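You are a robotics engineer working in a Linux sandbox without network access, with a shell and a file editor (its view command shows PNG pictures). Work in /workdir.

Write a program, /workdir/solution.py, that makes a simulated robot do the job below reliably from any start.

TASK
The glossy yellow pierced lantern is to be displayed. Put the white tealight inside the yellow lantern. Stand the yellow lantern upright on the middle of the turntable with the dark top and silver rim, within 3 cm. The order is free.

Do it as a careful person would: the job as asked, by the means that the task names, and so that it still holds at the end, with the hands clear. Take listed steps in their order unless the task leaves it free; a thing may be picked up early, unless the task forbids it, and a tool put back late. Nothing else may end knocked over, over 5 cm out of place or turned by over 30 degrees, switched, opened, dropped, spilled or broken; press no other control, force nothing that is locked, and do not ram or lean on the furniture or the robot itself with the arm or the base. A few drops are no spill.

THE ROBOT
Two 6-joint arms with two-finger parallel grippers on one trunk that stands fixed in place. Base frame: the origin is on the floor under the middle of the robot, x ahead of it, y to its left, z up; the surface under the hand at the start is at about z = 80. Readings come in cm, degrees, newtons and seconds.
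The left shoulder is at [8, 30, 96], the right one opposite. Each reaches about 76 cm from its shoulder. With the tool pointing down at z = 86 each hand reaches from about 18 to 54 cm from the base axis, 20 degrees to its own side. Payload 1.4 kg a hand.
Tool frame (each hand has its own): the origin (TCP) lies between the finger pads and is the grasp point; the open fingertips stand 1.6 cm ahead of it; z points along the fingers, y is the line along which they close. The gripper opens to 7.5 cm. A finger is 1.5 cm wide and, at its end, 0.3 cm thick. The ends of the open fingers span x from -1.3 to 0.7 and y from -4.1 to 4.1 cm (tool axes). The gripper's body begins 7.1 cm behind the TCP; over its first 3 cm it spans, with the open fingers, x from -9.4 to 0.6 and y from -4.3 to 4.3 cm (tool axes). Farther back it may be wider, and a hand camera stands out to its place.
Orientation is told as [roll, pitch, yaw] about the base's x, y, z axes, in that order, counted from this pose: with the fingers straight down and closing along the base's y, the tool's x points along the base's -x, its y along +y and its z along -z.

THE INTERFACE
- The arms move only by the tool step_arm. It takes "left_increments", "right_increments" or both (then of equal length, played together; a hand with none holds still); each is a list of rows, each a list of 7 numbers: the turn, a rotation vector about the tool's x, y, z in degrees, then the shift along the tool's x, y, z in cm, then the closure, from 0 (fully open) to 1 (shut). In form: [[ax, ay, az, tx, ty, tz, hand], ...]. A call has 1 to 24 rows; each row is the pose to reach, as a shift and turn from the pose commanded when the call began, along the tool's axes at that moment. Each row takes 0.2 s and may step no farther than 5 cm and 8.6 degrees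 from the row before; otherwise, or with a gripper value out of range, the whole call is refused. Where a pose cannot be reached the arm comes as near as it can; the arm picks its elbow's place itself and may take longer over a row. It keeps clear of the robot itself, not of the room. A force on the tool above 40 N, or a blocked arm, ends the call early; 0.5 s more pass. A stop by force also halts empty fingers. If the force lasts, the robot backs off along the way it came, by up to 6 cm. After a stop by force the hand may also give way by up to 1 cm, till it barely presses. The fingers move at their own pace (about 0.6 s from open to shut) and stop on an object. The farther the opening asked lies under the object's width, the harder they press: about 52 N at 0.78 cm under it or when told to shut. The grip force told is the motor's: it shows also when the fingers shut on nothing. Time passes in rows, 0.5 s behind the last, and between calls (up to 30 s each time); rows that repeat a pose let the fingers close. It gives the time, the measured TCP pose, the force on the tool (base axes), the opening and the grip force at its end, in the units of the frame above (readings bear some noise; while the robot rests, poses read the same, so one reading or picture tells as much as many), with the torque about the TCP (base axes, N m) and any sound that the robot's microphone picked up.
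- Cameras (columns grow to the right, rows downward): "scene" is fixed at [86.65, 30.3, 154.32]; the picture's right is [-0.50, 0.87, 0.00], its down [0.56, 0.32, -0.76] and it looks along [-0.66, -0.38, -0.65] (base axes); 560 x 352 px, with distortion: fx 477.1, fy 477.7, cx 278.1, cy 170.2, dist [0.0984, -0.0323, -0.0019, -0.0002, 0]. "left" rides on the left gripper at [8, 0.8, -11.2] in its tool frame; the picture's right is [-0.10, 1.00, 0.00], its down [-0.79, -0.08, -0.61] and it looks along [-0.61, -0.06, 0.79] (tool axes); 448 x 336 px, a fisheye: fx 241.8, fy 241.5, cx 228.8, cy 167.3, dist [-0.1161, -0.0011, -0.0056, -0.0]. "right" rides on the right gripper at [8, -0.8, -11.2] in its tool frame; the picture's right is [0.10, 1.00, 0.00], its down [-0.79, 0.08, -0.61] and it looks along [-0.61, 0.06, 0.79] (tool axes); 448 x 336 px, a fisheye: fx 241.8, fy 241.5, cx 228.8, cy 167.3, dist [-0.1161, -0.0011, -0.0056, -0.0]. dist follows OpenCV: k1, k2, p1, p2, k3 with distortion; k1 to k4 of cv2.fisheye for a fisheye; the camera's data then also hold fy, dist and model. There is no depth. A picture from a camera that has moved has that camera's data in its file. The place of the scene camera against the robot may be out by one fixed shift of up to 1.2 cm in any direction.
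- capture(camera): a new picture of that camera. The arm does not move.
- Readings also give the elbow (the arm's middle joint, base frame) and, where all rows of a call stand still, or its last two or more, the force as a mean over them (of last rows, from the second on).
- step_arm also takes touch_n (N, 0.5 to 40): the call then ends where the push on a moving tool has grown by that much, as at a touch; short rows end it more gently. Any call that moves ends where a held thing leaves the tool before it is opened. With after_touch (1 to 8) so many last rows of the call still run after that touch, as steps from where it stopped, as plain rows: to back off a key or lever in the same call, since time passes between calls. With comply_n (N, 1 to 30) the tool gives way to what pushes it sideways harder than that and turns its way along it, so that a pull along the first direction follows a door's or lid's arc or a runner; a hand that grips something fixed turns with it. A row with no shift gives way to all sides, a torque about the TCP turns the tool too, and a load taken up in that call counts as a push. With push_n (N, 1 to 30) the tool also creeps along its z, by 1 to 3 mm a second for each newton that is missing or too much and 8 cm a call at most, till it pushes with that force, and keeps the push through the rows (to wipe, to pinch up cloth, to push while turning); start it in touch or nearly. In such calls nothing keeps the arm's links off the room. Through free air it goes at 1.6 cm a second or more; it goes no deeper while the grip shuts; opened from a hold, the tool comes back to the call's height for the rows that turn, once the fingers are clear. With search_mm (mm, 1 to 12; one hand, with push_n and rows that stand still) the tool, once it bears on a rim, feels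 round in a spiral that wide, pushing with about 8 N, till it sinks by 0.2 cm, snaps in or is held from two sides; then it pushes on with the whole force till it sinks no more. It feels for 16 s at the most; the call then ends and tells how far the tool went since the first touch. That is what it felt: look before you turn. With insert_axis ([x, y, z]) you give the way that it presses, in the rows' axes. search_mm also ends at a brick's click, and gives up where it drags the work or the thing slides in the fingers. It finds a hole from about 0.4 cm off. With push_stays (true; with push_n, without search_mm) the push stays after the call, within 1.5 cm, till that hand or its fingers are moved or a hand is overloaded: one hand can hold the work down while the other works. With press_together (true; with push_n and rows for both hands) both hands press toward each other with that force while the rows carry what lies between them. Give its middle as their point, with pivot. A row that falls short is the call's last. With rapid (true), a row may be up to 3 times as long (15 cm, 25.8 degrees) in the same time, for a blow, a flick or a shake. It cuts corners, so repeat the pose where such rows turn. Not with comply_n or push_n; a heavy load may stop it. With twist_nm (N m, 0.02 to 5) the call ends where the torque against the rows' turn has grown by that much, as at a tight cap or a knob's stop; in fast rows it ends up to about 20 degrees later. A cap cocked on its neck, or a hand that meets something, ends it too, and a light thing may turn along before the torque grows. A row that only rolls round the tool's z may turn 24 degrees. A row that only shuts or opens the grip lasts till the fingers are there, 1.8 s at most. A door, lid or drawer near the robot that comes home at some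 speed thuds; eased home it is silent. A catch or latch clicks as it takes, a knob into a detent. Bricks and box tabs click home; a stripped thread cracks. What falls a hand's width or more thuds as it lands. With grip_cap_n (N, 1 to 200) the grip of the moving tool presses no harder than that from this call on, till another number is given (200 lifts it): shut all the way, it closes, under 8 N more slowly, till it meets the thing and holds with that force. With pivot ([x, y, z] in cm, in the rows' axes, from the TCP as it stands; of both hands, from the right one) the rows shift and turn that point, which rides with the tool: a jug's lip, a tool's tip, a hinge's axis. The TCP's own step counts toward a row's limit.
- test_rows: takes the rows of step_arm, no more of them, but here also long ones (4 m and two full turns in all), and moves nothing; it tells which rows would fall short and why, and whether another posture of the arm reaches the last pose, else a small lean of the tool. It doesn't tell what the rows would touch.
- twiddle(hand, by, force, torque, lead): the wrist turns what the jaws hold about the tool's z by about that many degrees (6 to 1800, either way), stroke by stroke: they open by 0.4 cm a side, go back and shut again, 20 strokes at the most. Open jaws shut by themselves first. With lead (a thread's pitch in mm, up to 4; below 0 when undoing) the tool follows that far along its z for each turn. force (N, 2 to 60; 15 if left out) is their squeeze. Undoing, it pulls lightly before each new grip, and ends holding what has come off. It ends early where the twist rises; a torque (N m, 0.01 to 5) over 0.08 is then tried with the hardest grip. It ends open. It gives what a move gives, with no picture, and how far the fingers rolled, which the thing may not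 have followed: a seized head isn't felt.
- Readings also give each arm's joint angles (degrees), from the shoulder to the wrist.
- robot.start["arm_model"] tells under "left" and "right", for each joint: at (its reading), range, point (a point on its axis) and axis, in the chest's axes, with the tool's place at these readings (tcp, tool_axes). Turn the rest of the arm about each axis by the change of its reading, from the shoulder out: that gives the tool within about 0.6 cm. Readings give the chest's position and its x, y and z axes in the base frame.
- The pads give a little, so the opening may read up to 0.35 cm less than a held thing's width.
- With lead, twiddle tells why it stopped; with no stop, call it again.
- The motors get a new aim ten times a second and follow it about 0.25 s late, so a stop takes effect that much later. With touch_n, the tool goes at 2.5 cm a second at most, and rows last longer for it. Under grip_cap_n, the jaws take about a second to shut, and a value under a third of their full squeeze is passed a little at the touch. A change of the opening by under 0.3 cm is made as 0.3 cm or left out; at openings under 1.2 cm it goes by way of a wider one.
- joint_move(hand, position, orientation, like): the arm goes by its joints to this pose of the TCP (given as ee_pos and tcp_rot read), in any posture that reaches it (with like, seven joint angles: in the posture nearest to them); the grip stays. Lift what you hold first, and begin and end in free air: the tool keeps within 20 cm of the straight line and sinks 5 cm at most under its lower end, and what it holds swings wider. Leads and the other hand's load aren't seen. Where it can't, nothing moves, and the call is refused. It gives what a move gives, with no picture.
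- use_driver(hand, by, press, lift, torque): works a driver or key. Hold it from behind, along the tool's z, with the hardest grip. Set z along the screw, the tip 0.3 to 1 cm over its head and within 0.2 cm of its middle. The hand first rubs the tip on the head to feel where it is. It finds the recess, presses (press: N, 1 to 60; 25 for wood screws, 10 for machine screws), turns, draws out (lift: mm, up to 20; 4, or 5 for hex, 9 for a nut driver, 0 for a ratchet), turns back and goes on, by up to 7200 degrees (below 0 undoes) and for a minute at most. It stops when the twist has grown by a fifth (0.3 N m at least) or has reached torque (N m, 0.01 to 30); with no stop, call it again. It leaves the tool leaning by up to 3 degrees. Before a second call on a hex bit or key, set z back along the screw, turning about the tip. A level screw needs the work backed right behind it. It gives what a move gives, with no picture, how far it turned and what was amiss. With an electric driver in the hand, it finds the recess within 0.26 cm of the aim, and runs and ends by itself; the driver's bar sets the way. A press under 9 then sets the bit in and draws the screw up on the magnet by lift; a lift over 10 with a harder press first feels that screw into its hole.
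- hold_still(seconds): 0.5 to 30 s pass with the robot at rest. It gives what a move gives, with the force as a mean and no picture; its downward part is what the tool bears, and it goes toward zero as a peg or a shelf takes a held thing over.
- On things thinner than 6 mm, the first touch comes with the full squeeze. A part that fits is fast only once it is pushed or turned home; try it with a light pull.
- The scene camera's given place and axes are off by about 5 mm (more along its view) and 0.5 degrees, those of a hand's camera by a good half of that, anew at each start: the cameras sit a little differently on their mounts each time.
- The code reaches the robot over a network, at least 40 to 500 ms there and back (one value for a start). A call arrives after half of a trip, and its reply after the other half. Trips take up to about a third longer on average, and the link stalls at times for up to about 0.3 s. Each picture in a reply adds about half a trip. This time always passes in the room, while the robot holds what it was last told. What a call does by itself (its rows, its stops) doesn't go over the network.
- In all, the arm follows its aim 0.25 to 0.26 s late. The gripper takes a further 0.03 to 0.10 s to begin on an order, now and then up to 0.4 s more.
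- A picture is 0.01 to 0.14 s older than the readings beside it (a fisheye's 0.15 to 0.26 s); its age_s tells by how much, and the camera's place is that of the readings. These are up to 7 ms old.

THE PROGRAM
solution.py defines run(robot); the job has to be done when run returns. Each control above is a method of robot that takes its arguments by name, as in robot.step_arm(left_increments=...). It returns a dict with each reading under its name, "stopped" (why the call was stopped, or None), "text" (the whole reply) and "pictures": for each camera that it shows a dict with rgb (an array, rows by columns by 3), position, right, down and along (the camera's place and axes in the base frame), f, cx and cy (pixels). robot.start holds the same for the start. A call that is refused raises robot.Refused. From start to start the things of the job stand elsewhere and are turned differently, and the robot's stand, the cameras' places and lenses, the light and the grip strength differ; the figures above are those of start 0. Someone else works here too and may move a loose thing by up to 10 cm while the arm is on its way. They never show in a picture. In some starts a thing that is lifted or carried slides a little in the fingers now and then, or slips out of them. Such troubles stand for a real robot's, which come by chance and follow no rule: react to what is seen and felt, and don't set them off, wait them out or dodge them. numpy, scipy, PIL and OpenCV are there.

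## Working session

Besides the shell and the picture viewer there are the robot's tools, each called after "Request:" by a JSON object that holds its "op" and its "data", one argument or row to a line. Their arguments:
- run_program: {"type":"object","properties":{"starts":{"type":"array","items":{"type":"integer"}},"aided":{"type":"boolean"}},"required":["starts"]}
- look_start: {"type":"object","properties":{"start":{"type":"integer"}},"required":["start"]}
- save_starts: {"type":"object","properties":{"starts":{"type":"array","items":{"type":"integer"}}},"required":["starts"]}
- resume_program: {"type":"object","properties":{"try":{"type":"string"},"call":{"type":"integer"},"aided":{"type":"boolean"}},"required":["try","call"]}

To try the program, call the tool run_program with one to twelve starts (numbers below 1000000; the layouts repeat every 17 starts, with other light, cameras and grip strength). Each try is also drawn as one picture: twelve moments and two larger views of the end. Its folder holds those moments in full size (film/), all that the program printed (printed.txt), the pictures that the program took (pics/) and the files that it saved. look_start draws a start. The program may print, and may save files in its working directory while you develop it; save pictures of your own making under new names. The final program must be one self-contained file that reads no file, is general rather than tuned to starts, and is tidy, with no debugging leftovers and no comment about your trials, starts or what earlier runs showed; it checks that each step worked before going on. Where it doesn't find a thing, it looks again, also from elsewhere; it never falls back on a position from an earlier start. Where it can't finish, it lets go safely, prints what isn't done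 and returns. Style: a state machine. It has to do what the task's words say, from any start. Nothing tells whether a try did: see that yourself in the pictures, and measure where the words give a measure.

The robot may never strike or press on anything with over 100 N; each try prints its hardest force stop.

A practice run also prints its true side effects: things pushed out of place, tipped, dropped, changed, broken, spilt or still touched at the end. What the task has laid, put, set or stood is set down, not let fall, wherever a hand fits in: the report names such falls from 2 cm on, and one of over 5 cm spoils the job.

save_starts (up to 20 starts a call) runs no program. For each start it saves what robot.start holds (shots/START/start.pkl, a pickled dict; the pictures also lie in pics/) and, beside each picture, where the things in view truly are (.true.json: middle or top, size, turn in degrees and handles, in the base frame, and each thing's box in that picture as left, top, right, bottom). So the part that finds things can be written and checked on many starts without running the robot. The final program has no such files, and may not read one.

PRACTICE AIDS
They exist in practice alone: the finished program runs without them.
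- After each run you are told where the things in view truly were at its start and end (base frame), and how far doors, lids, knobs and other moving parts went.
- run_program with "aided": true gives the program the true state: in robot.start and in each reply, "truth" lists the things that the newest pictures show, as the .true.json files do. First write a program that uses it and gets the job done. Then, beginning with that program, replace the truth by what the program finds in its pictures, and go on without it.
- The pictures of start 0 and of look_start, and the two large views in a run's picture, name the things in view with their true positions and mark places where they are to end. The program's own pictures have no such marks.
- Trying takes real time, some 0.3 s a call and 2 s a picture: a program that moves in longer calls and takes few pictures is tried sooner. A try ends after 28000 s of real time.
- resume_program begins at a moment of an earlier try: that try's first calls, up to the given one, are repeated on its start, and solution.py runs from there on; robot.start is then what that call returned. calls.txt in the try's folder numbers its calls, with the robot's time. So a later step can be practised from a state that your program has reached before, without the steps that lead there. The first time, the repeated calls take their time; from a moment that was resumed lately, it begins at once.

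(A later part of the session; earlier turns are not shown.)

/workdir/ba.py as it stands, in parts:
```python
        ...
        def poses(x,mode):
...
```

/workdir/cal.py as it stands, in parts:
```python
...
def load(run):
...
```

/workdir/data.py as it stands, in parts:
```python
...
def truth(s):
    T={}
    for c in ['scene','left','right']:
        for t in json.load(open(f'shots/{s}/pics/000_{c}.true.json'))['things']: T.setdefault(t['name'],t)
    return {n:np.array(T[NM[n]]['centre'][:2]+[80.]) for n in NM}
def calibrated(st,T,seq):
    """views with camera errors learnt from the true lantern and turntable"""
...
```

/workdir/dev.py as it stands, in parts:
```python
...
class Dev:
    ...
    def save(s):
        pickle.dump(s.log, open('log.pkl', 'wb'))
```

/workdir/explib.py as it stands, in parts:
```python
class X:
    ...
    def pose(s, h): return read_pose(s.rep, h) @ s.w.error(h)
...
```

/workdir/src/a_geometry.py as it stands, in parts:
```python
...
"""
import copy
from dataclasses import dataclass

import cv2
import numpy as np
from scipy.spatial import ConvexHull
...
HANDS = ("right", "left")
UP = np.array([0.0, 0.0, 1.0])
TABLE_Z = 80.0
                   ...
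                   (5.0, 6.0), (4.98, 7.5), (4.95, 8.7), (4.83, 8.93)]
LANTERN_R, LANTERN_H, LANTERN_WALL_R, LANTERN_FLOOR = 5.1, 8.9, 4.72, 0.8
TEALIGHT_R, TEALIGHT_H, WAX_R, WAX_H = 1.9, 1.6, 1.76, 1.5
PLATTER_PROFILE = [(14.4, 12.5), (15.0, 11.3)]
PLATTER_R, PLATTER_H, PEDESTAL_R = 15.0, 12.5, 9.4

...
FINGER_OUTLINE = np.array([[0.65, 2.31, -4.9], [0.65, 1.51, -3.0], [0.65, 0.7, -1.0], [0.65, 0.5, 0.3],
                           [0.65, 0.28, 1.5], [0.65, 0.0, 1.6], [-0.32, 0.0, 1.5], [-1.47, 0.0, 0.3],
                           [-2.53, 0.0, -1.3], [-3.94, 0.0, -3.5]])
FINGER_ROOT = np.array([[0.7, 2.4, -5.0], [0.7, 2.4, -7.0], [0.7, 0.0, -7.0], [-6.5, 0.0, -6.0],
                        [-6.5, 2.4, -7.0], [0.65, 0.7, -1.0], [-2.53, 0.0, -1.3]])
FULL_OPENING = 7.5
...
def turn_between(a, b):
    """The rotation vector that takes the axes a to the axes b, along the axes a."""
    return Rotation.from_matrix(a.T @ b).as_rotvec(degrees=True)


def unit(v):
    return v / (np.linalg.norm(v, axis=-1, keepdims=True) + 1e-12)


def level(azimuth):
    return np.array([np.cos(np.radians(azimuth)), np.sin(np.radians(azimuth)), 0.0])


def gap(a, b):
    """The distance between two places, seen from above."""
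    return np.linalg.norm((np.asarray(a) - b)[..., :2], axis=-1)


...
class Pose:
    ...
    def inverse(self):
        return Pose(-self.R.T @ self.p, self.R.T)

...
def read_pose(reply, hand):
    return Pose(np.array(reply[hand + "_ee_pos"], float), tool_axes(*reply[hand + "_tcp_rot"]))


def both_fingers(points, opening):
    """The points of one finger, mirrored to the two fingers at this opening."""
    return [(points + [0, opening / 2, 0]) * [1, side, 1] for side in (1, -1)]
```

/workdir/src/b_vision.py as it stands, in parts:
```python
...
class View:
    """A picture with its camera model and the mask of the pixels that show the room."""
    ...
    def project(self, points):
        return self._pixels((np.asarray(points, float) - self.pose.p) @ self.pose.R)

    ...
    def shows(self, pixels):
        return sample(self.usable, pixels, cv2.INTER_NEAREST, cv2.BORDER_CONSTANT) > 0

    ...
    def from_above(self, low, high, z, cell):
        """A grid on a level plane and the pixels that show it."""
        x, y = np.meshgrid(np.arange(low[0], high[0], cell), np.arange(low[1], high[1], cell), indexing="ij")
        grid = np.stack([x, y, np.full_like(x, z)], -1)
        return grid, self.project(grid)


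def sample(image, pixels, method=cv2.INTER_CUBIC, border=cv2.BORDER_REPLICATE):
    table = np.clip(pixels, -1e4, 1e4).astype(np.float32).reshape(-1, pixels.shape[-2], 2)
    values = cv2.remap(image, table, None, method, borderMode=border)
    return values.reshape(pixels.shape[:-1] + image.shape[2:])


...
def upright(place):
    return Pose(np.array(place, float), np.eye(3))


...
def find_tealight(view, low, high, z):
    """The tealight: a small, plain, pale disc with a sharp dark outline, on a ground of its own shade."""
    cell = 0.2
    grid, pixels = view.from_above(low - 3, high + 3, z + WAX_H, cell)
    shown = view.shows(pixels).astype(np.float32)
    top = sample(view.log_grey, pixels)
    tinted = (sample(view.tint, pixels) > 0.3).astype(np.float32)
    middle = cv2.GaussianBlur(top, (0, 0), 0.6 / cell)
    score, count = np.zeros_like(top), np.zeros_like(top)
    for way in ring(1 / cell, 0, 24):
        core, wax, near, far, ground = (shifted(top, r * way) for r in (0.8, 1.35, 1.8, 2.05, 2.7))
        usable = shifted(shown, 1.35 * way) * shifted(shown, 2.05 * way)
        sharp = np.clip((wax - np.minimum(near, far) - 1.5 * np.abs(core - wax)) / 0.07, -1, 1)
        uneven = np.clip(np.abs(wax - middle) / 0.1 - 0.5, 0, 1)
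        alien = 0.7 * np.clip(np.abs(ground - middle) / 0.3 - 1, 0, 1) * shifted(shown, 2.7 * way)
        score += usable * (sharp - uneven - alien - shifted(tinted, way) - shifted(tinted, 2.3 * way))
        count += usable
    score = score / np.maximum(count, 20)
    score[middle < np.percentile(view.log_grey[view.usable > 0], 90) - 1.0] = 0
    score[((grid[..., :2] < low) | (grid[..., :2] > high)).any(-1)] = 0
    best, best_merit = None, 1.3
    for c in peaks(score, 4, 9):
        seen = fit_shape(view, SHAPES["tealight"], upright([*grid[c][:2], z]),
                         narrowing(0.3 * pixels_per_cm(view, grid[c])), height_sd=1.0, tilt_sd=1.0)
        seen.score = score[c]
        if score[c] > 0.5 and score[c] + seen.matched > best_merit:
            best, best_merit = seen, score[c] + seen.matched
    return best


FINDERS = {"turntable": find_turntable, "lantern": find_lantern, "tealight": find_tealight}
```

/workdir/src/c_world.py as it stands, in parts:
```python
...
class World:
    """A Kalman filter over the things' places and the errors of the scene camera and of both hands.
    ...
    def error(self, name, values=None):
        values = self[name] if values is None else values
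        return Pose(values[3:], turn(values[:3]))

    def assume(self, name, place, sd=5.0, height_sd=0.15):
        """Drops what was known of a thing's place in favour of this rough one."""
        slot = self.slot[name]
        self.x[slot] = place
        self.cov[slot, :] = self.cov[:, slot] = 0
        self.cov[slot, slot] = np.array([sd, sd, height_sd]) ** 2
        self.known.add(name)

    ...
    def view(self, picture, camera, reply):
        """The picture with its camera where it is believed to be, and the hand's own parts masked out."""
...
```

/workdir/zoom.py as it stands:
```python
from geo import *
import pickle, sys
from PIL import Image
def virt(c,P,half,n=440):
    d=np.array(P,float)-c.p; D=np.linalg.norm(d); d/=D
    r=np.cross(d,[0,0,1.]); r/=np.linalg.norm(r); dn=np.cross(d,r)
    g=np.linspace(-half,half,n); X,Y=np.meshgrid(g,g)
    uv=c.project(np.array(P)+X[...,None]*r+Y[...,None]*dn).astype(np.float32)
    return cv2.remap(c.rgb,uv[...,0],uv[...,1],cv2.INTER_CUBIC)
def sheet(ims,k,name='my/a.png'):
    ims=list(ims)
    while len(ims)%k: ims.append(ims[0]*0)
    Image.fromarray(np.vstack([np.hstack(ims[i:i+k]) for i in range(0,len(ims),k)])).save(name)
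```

```bash
cd /workdir && cat > /tmp/c.py <<'E'
import sys; sys.path.insert(0,'/workdir')
from data import *
L=pickle.load(open('runs/005_start3/log.pkl','rb'))
st=L[0][1]
m=read_pose(st,'right').inverse()@View(st['pictures']['right']).pose
print({k:v for k,v in st['pictures']['right'].items() if k!='rgb'})
for t,r,rep in L:
    if t=='cap right':
        v=View(r['pictures']['right']); a=read_pose(rep,'right'); b=v.pose@m.inverse()
        print(b.p-a.p, turn_between(a.R,b.R), r['pictures']['right'].get('age_s'), [k for k in r if k not in('pictures',)])
print(L[3][1]['text']); print(L[3][1].keys())
E
python3 /tmp/c.py
```

```text
{'position': array([ 31.76, -30.97,  99.61]), 'right': array([-0.1 ,  1.  , -0.01]), 'down': array([0.78, 0.08, 0.62]), 'along': array([ 0.61,  0.05, -0.79]), 'f': 241.8, 'cx': 228.8, 'cy': 167.3, 'fy': 241.5, 'dist': array([-0.12, -0.  , -0.01, -0.  ]), 'model': 'fisheye', 'age_s': 0.242}
[ 0.07  0.05 -0.02] [ 0.04  0.07 -0.02] 0.243 ['stopped', 'text', 'taken', 'truth']
[ 0.03 -0.   -0.01] [0.02 0.05 0.01] 0.22 ['stopped', 'text', 'taken', 'truth']
[ 0.05  0.   -0.02] [0.   0.07 0.04] 0.239 ['stopped', 'text', 'taken', 'truth']
[ 0.04 -0.01 -0.01] [ 0.02 -0.01 -0.04] 0.217 ['stopped', 'text', 'taken', 'truth']
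[ 0.01  0.01 -0.02] [0.01 0.02 0.03] 0.216 ['stopped', 'text', 'taken', 'truth']
[ 0.03  0.02 -0.04] [0.07 0.09 0.01] 0.225 ['stopped', 'text', 'taken', 'truth']
[0.04 0.05 0.01] [-0.01  0.04  0.  ] 0.235 ['stopped', 'text', 'taken', 'truth']
[ 0.04  0.   -0.01] [ 0.1  -0.    0.03] 0.216 ['stopped', 'text', 'taken', 'truth']
[0.04 0.   0.01] [ 0.07 -0.02 -0.03] 0.227 ['stopped', 'text', 'taken', 'truth']
[ 0.04 -0.01 -0.02] [0.05 0.03 0.04] 0.228 ['stopped', 'text', 'taken', 'truth']
[ 0.07  0.01 -0.02] [ 0.06  0.05 -0.03] 0.219 ['stopped', 'text', 'taken', 'truth']
[ 0.05 -0.02 -0.01] [ 0.06  0.07 -0.01] 0.218 ['stopped', 'text', 'taken', 'truth']
[0.05 0.02 0.  ] [ 0.05 -0.03  0.  ] 0.24 ['stopped', 'text', 'taken', 'truth']
[ 0.04  0.03 -0.02] [-0.02 -0.01 -0.06] 0.232 ['stopped', 'text', 'taken', 'truth']
[0.19 0.06 0.23] [ 0.05 -0.69 -0.02] 0.229 ['stopped', 'text', 'taken', 'truth']
t: 4.6
left_ee_pos: [30.56, 29.77, 101.47]
left_tcp_rot: [0.0, -11.1, -0.4]
left_force: [0.7, -0.3, -1.9]
left_moment: [-0.01, -0.06, 0.0]
left_gripper_width: 7.5
left_grip_force: 0.1
left_joint angles: [0.5, -6.0, 0.0, 101.4, 73.4, 90.1, 0.2]
left_elbow: [5.3, 29.99, 122.3]
right_ee_pos: [36.49, -24.1, 106.38]
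right_tcp_rot: [0.3, -20.2, 9.9]
right_force: [3.3, 0.3, 2.3]
right_moment: [0.0, 0.0, 0.03]
right_gripper_width: 7.5
right_grip_force: 0.1
right_joint angles: [10.9, 2.2, 0.0, 82.9, 74.7, 90.0, 0.9]
right_elbow: [9.02, -29.4, 122.41]
right joints allow a turn about the tool's z of: [120.0, -120.0]
chest position: [-0.0, -0.01, 96.0]
chest axes: [[1.0, 0.0, 0.0], [0.0, 1.0, 0.0], [0.0, 0.0, 1.0]]
dict_keys(['stopped', 'text', 't', 'left_ee_pos', 'left_tcp_rot', 'left_force', 'left_moment', 'left_gripper_width', 'left_grip_force', 'left_joint angles', 'left_elbow', 'right_ee_pos', 'right_tcp_rot', 'right_force', 'right_moment', 'right_gripper_width', 'right_grip_force', 'right_joint angles', 'right_elbow', "right joints allow a turn about the tool's z of", 'chest position', 'chest axes', 'truth', 'pictures'])
```

```bash
cd /workdir && cat > /tmp/m.py <<'E'
from PIL import Image
import numpy as np, glob
fs=sorted(glob.glob('runs/005_start3/film/*'))
print(fs)
a=Image.open('runs/005_start3/pics/041_scene.png').convert('RGB')
b=Image.open('shots/15/pics/000_scene.png').convert('RGB')
c=Image.open('shots/0/pics/000_scene.png').convert('RGB')
d=Image.open('shots/8/pics/000_scene.png').convert('RGB')
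ims=[np.array(i.resize((784,493),Image.BICUBIC)) for i in (a,b,c,d)]
Image.fromarray(np.vstack([np.hstack(ims[:2]),np.hstack(ims[2:])])).save('my/a.png')
E
python3 /tmp/m.py
```

```text
['runs/005_start3/film/00_0s.png', 'runs/005_start3/film/01_7s.png', 'runs/005_start3/film/02_13s.png', 'runs/005_start3/film/03_18s.png', 'runs/005_start3/film/04_23s.png', 'runs/005_start3/film/05_30s.png', 'runs/005_start3/film/06_30s.png', 'runs/005_start3/film/07_35s.png', 'runs/005_start3/film/08_38s.png', 'runs/005_start3/film/09_41s.png', 'runs/005_start3/film/10_48s.png', 'runs/005_start3/film/11_52s.png']
```

View /workdir/my/a.png

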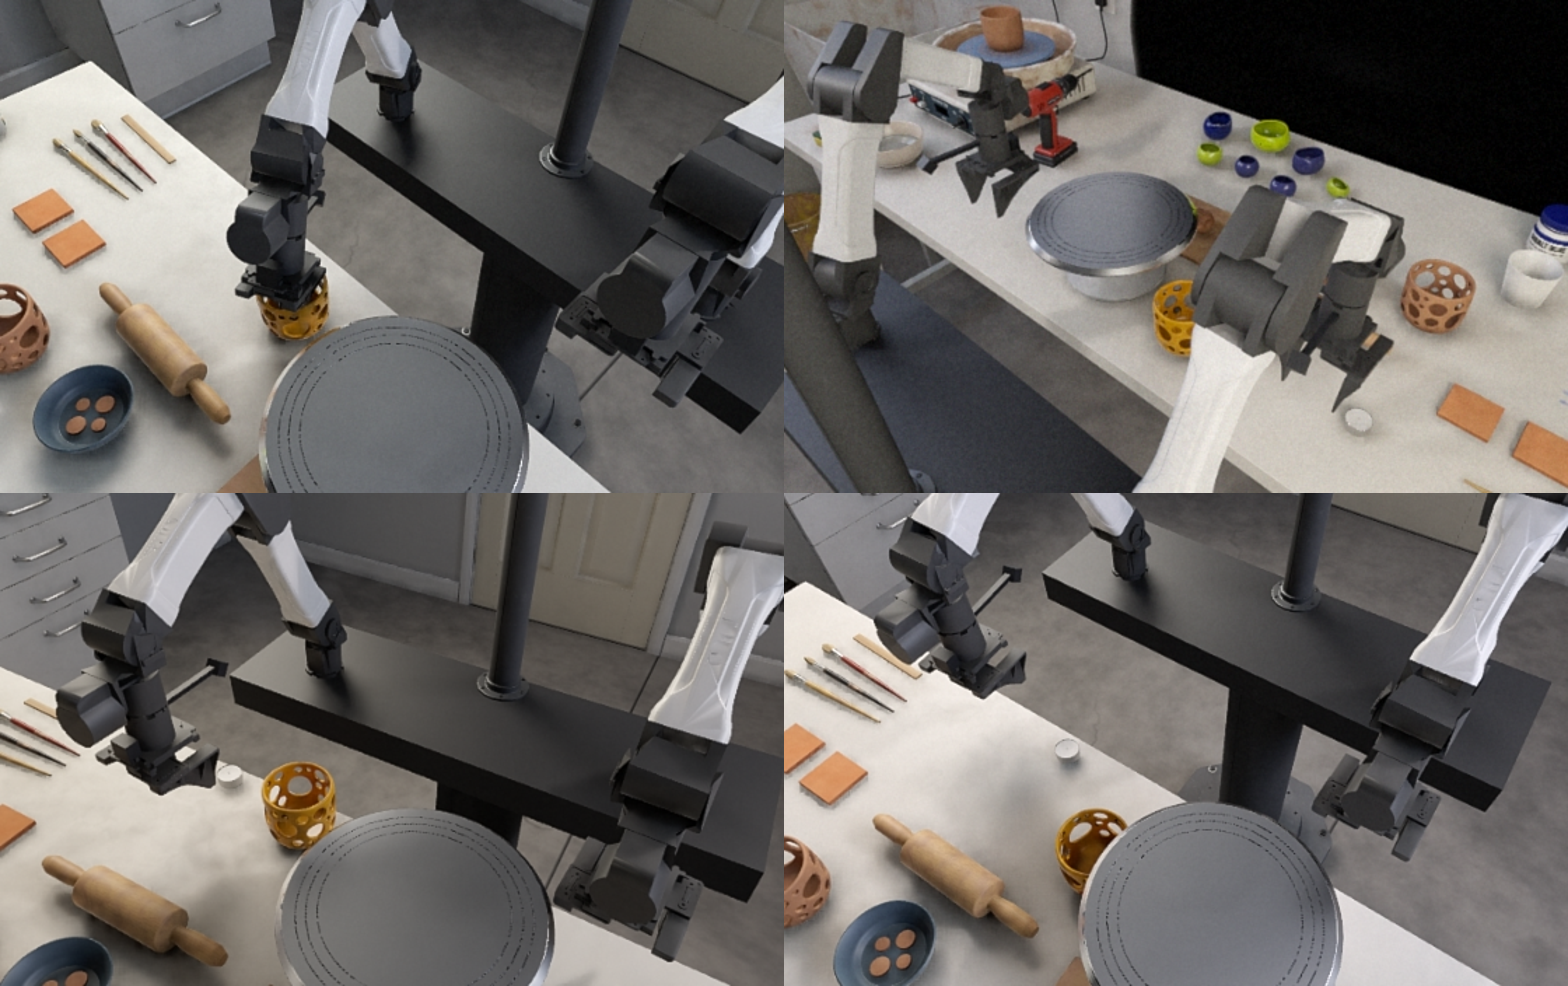

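```bash
cd /workdir && mkdir -p old && cp src/*.py old/ && python3 - <<'E'
s=open('src/a_geometry.py').read()
s=s.replace('''    return np.array([np.cos(np.radians(azimuth)), np.sin(np.radians(azimuth)), 0.0])
''','''    angle = np.radians(azimuth)
    return np.stack([np.cos(angle), np.sin(angle), np.zeros_like(angle)], -1)


def dot(a, b):
    return (a * b).sum(-1)
''')
s=s.replace('''import copy
from dataclasses import dataclass
''','''import copy
from collections import Counter
from dataclasses import dataclass
from enum import Enum, auto
''')
s=s.replace("LANTERN_WALL_R, LANTERN_FLOOR = 5.1, 8.9, 4.72, 0.8","LANTERN_WALL_R, LANTERN_FLOOR = 5.1, 8.9, 4.65, 0.6")
s=s.replace("PLATTER_R, PLATTER_H, PEDESTAL_R = 15.0, 12.5, 9.4","PLATTER_R, PLATTER_H = 15.0, 12.5")
open('src/a_geometry.py','w').write(s)
s=open('src/b_vision.py').read()
s=s.replace("        seen.score = score[c]\n","")
s=s.replace('''FINDERS = {''','''def pale_area_inside(view, lantern):
    """How many cm^2 look white at a tealight's height in the lantern, and how many show through its mouth."""
    cell, height = 0.15, LANTERN_FLOOR + WAX_H
    grid, pixels = view.from_above(lantern[:2] - 4, lantern[:2] + 4, lantern[2] + height, cell)
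    to_eye = view.pose.p - grid
    at_mouth = grid + to_eye * (LANTERN_H - height) / to_eye[..., 2:]
    shown = view.shows(pixels) & (gap(grid, lantern) < 3.4) & (gap(at_mouth, lantern) < LANTERN_WALL_R - 0.5)
    red, _, blue = np.moveaxis(sample(view.rgb, pixels), -1, 0)
    return (shown & (blue > 0.4 * red)).sum() * cell ** 2, shown.sum() * cell ** 2


def bare_table(view, grid, lantern):
    """Which places of the grid look like the table around the lantern."""
    pixels = view.project(grid)
    colour, shown = np.log(sample(view.rgb, pixels, cv2.INTER_LINEAR) + 8), view.shows(pixels)
    around = colour[shown & (gap(grid, lantern) < 18)]
    if len(around) < 200:
        return np.zeros(shown.shape, bool)
    ratio = colour - np.median(around[around.mean(1) >= np.percentile(around.mean(1), 75)], 0)
    return shown & (ratio.mean(-1) > -0.55) & (np.ptp(ratio, axis=-1) < 0.2)


FINDERS = {''')
open('src/b_vision.py','w').write(s)
E
cat > src/d_arm.py <<'E'
# ---------------------------------------------------------------- reach and clearance

SHOULDER = {"right": np.array([6.0, -30.0, 96.0]), "left": np.array([6.0, 30.0, 96.0])}
JOINT_RANGE = np.array([[-148, 148], [-88, 118], [-88, 88], [2, 178], [-118, 118]], float)
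UPPER_ARM, FOREARM, WRIST_LINK, WRIST_TO_TCP = 26.39, 25.23, 7.39, np.array([4.39, 0.0, 16.64])
ELBOW_OFFSET, FULL_STRETCH = 13.77, 51.4

# The gripper's body and its camera, in tool axes. They keep above whatever lies about on the table.
HAND_BODY = np.array([[x, y, z] for x in (0.7, -4.4, -9.4) for y in (-4.6, 0, 4.6) for z in (-7.1, -11, -18)]
                     + [[x, y, z] for x in (4.5, 7, 9.3) for y in (-2, 2) for z in (-9.9, -12.5)])
CLUTTER_Z = TABLE_Z + 5.0


def aim(azimuth, tilt):
    """Tool axes with the fingers tilted from straight down toward this azimuth, closing level."""
    azimuth, tilt = np.broadcast_arrays(azimuth, np.radians(tilt))
    z = level(azimuth) * np.sin(tilt)[..., None] - UP * np.cos(tilt)[..., None]
    y = level(azimuth + 90)
    return np.stack([np.cross(y, z), y, z], -1)


def bearing(hand, place):
    offset = place - SHOULDER[hand]
    return np.degrees(np.arctan2(offset[..., 1], offset[..., 0]))


def reach_room(hand, place, axes):
    """About how many cm these tool poses lie within the arm's reach; below 0 they are out of it."""
    x, z = axes[..., 0], axes[..., 2]
    wrist = place - axes @ WRIST_TO_TCP
    swing = bearing(hand, wrist)
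    ahead, left = level(swing), level(swing + 90)
    link = unit(z - dot(z, left)[..., None] * left)
    arm = wrist - WRIST_LINK * link - SHOULDER[hand]
    out, up = dot(arm, ahead) - 2.0, arm[..., 2]
    bend = np.arccos(np.clip((out ** 2 + up ** 2 - UPPER_ARM ** 2 - FOREARM ** 2) / (2 * UPPER_ARM * FOREARM), -1, 1))
    shoulder = np.arctan2(out, up) - np.arctan2(FOREARM * np.sin(bend), UPPER_ARM + FOREARM * np.cos(bend))
    pitch = np.arctan2(dot(link, ahead), link[..., 2]) % (2 * np.pi) - shoulder - bend - np.radians(ELBOW_OFFSET)
    yaw, yaw_axis = np.arccos(np.clip(dot(z, left), -1, 1)), np.cross(left, link)
    roll = np.arctan2(dot(np.cross(yaw_axis, x), z), dot(yaw_axis, x))
    joints = np.degrees(np.stack([np.radians(swing), shoulder, pitch, yaw, roll], -1))
    to_ends = np.minimum(joints - JOINT_RANGE[:, 0], JOINT_RANGE[:, 1] - joints).min(-1)
    return np.minimum(FULL_STRETCH - np.hypot(out, up), to_ends / 3)


def clear_of(points, foot, radius, height):
    """The least distance of each set of points from an upright cylinder."""
    beside, above = gap(points, foot) - radius, points[..., 2] - foot[2] - height
    return np.where((beside > 0) & (above > 0), np.hypot(beside, above), np.maximum(beside, above)).min(-1)


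E
cat > src/e_plan.py <<'E'
# ---------------------------------------------------------------- planning

TEALIGHT_GRIP_H = 2.45      # the TCP above the tealight's foot
RELEASE_DEPTH = 3.0         # the TCP below the rim; any deeper, the tapered fingers wedge in the mouth
PINCH_DEPTH = 1.3           # the TCP below the rim where the wall is pinched
PINCH_OPENING = 3.6
CARRY_H = PLATTER_H + 3.0   # the lantern's foot above the table on its way to the platter
SLIDE_H = 1.1               # the same while it is shifted, perhaps from under the platter's edge
TRAVEL_Z = 97.0
ENOUGH_ROOM, AMPLE_ROOM = 1.2, 3.0


def tealight_grip(place, azimuth, tilt):
    """The TCP's place that brings the fingertips to the tealight's sides."""
    return place + TEALIGHT_GRIP_H * UP - (0.3 + 0.03 * (tilt - 20)) * level(azimuth)


def release_point(place, azimuth, tilt):
    """The TCP's place at which the fingers lie in the middle of the lantern's mouth."""
    return place + (LANTERN_H - RELEASE_DEPTH) * UP + 0.08 * (tilt - 18) * level(azimuth)


def rim_pinch(place, azimuth, side):
    """The TCP's place for pinching the wall; side 1 is the lantern's left, seen along the azimuth."""
    return place + (LANTERN_H - PINCH_DEPTH) * UP + side * LANTERN_WALL_R * level(azimuth + 90)


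@dataclass
class Plan:
    """How a hand takes a thing and puts it down: one tilt for both, so that it stays upright."""
    hand: str
    tilt: float
    take: float
    put: float
    room: float
    merit: float
    side: int = 0
    goal: np.ndarray = None


class Planner:
    """Chooses hands and directions that keep clear of the joints' ends, the turntable and the lantern."""
    SWINGS = np.arange(-70.0, 70.1, 7.0)

    def __init__(self, world):
        self.world = world

    def room(self, hand, place, axes, opening, lantern=None, engaged=False):
        """The least room, in cm, at these tool poses. Engaged fingers may meet the lantern."""
        read = self.world.error(hand).inverse()
        fingers = np.concatenate(both_fingers(np.r_[FINGER_OUTLINE[::2], FINGER_ROOT], opening))
        body, fingers = (place[..., None, :] + part @ np.swapaxes(axes, -1, -2) for part in (HAND_BODY, fingers))
        whole = np.concatenate([body, fingers], -2)
        rooms = [reach_room(hand, place + axes @ read.p, axes @ read.R),
                 clear_of(whole, self.world["turntable"], PLATTER_R, PLATTER_H),
                 body[..., 2].min(-1) - CLUTTER_Z]
        if lantern is not None:
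            rooms.append(clear_of(body if engaged else whole, lantern, LANTERN_R, LANTERN_H))
        return np.min(rooms, 0)

    def _best_azimuth(self, hand, place, tilt, grip, lifts, opening, lantern, engaged):
        """The best direction for going straight down onto a place and up again: azimuth, room, merit."""
        azimuth = bearing(hand, place) + self.SWINGS
        points = grip(azimuth) + np.reshape(lifts, (-1, 1, 1)) * UP
        room = self.room(hand, points, aim(azimuth, tilt), opening, lantern, engaged).min(0)
        merit = np.minimum(room, AMPLE_ROOM) - 0.008 * np.abs(self.SWINGS)
        best = merit.argmax()
        return azimuth[best], room[best], merit[best]

    def tealight(self, lantern, held=None):
        """How to bring the tealight into a lantern standing there; held is the plan it was taken by."""
        place, plans = self.world["tealight"], []
        for hand in [held.hand] if held else HANDS:
            for tilt in held.tilt + np.array([0, -4, 4, -8, 8]) if held else (20, 24, 28, 32):
                put = self._best_azimuth(hand, lantern, tilt, lambda a: release_point(lantern, a, tilt),
                                         (0, 4, 8), 4.2, lantern, True)
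                take = (held.take, *put[1:]) if held else self._best_azimuth(
                    hand, place, tilt, lambda a: tealight_grip(place, a, tilt), (0, 6, 12), FULL_OPENING, lantern, False)
                merit = min(take[2], put[2]) + 0.1 * (take[2] + put[2]) - 0.06 * abs(tilt - (held.tilt if held else 20))
                plans.append(Plan(hand, tilt, take[0], put[0], min(take[1], put[1]), merit))
        return max(plans, key=lambda plan: plan.merit)

    def lantern(self, place, goal, lift):
        """How to bring the lantern from that place to the goal, with its foot this high above the table."""
        plans = []
        for hand in HANDS:
            for side in (1, -1):
                for tilt in (20, 26, 32, 38, 44, 50):
                    take, put = (self._best_azimuth(hand, foot, tilt, lambda a: rim_pinch(foot, a, side),
                                                    (0, 6, TABLE_Z + lift - foot[2]), PINCH_OPENING, foot, True)
                                 for foot in (place, goal))
                    merit = min(take[2], put[2]) + 0.1 * (take[2] + put[2]) - 0.015 * tilt
                    plans.append(Plan(hand, tilt, take[0], put[0], min(take[1], put[1]), merit, side, goal))
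        return max(plans, key=lambda plan: plan.merit)

    def display(self, place):
        """How to bring the lantern from that place onto the turntable."""
        turntable = self.world["turntable"]
        plan = self.lantern(place, turntable + PLATTER_H * UP, CARRY_H)
        if place[2] < TABLE_Z + PLATTER_H / 2:
            plan.room = min(plan.room, gap(place, turntable) - PLATTER_R - LANTERN_R - 0.6)
        return plan

    def shift(self, views, tealight_out):
        """How to shift the lantern over bare table to a place from which the rest can be done."""
        lantern, turntable, tealight = (self.world[name] for name in ("lantern", "turntable", "tealight"))
        grid = views[0].from_above(lantern[:2] - 32, lantern[:2] + 32, TABLE_Z, 0.5)[0]
        bare = np.any([bare_table(view, grid, lantern) for view in views], 0)
        taken = grid[~bare & (gap(grid, lantern) > LANTERN_R + 2)]
        best = None
        for distance in np.arange(4.0, 25.0, 2.0):
            for way in level(np.arange(0.0, 360.0, 15.0)):
                path = lantern + np.linspace(0, distance, 9)[:, None] * way
                goal, to_platter = path[-1], gap(path, turntable)
                if to_platter[-1] < PLATTER_R + LANTERN_R + 3.5 or to_platter.min() < min(to_platter[0] - 0.2, 22):
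                    continue
                if tealight_out and (gap(path[1:], tealight) < np.linspace(7.5, 10, 8)).any():
                    continue
                in_the_way = 0.25 * (gap(taken[:, None], path).min(1) < LANTERN_R + 1).sum()
                cost = 0.04 * distance + 0.12 * in_the_way
                if in_the_way > 12 or (best and 1.2 * AMPLE_ROOM - cost < best.merit):
                    continue
                rest = [self.display(goal)] + ([self.tealight(goal)] if tealight_out else [])
                plan = self.lantern(lantern, goal, SLIDE_H)
                plan.room = min(plan.room, *(step.room - 0.7 for step in rest))
                plan.merit = np.mean([step.merit for step in (plan, *rest)]) - cost
                if plan.room > 0.5 * ENOUGH_ROOM and (best is None or plan.merit > best.merit):
                    best = plan
        return best


E
cat > t_plan.py <<'E'
from data import *
exec(''.join(open('src/'+f).read() for f in ['d_arm.py','e_plan.py']))
for s in range(17):
    st=pickle.load(open(f'shots/{s}/start.pkl','rb')); T=truth(s); w=World(st)
    for n in T: w.assume(n,T[n])
    P=Planner(w); t=time.time(); a=P.tealight(T['lantern']); b=P.display(T['lantern'])
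    f=lambda p: f"{p.hand[0]} tilt {p.tilt} take {p.take:.0f} put {p.put:.0f} side {p.side} room {p.room:.1f}"
    print(s, f"{gap(T['lantern'],T['turntable']):.1f}", '|', f(a), '|', f(b), f'{time.time()-t:.2f}', end=' ')
    if min(a.room,b.room)<ENOUGH_ROOM:
        vs=calibrated(st,T,[(c,st['pictures'][c],st) for c in ('scene','right')]); t=time.time()
        c=P.shift(vs,a.room<ENOUGH_ROOM)
        print('| shift', c and (f(c), c.goal, T['lantern']), f'{time.time()-t:.1f}',end='')
    print()
E
python3 t_plan.py
```

```text
0 27.0 | r tilt 20 take -1 put 28 side 0 room 3.4 | l tilt 44 take -56 put -26 side -1 room 3.3 0.04 
1 26.7 | r tilt 32 take 18 put 20 side 0 room 0.9 | l tilt 50 take -25 put -16 side 1 room -3.1 0.04 | shift ('r tilt 32 take 20 put 25 side 1 room 1.1', array([52.3, -8.7, 80. ]), array([ 57.5, -11.7,  80. ])) 2.4
2 29.7 | r tilt 20 take -3 put 14 side 0 room 3.4 | r tilt 50 take 14 put 55 side 1 room -0.1 0.04 | shift ('r tilt 20 take 14 put 27 side 1 room 2.6', array([ 40.73, -12.33,  80.  ]), array([ 47.8, -19.4,  80. ])) 6.1
3 26.8 | r tilt 20 take 2 put 25 side 0 room 3.4 | l tilt 44 take -67 put -18 side -1 room 2.0 0.04 
4 25.2 | r tilt 28 take 58 put 28 side 0 room 1.7 | l tilt 44 take -52 put -18 side -1 room 3.2 0.04 
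5 21.8 | r tilt 20 take 11 put 55 side 0 room 2.9 | l tilt 44 take -40 put -23 side -1 room 1.1 0.04 | shift ('r tilt 20 take 34 put 30 side 1 room 2.6', array([45.1, -7.3, 80. ]), array([45.1, -3.3, 80. ])) 2.3
6 24.6 | r tilt 20 take 49 put 30 side 0 room 3.1 | l tilt 44 take -46 put -18 side -1 room 3.3 0.04 
7 23.1 | r tilt 20 take 38 put 31 side 0 room 3.0 | l tilt 44 take -44 put -18 side -1 room 2.4 0.04 
8 18.4 | l tilt 32 take -50 put -8 side 0 room -1.2 | l tilt 50 take -22 put -11 side -1 room -2.3 0.04 | shift ('r tilt 44 take 32 put 36 side -1 room 2.3', array([44.71, -1.51, 80.  ]), array([56.3,  1.6, 80. ])) 1.9
9 18.8 | r tilt 20 take -14 put 62 side 0 room 1.2 | l tilt 50 take -35 put -23 side -1 room -1.9 0.04 | shift ('r tilt 20 take 27 put 26 side -1 room 2.2', array([ 41.37, -12.4 ,  80.  ]), array([48.3, -8.4, 80. ])) 0.5
10 19.5 | r tilt 20 take 4 put 1 side 0 room 1.6 | l tilt 44 take -44 put -23 side -1 room -1.2 0.04 | shift ('r tilt 20 take 29 put 27 side -1 room 2.6', array([ 40.56, -12.34,  80.  ]), array([44.8, -8.1, 80. ])) 1.6
11 28.3 | r tilt 20 take 5 put 36 side 0 room 3.1 | l tilt 38 take -46 put -12 side -1 room 3.9 0.04 
12 18.9 | r tilt 32 take 16 put 49 side 0 room 0.7 | l tilt 44 take -32 put -11 side -1 room -1.8 0.04 | shift ('l tilt 32 take -32 put -38 side -1 room 2.0', array([46.3, -1.1, 80. ]), array([51.5,  1.9, 80. ])) 2.1
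13 27.5 | r tilt 20 take -11 put 20 side 0 room 3.4 | l tilt 50 take -34 put -21 side 1 room 1.8 0.04 
14 20.1 | r tilt 20 take 4 put 11 side 0 room 1.6 | l tilt 44 take -38 put -23 side -1 room -0.6 0.04 | shift ('r tilt 26 take 32 put 31 side -1 room 2.5', array([45.57, -6.03, 80.  ]), array([48.4, -3.2, 80. ])) 2.5
15 22.1 | r tilt 20 take -9 put 69 side 0 room 3.1 | l tilt 38 take -46 put -20 side -1 room 1.4 0.04 
16 20.8 | r tilt 20 take -17 put 34 side 0 room 2.0 | l tilt 44 take -47 put -26 side -1 room 0.1 0.04 | shift ('r tilt 20 take 27 put 25 side -1 room 2.3', array([ 41.37, -13.43,  80.  ]), array([ 44.2, -10.6,  80. ])) 4.0
```

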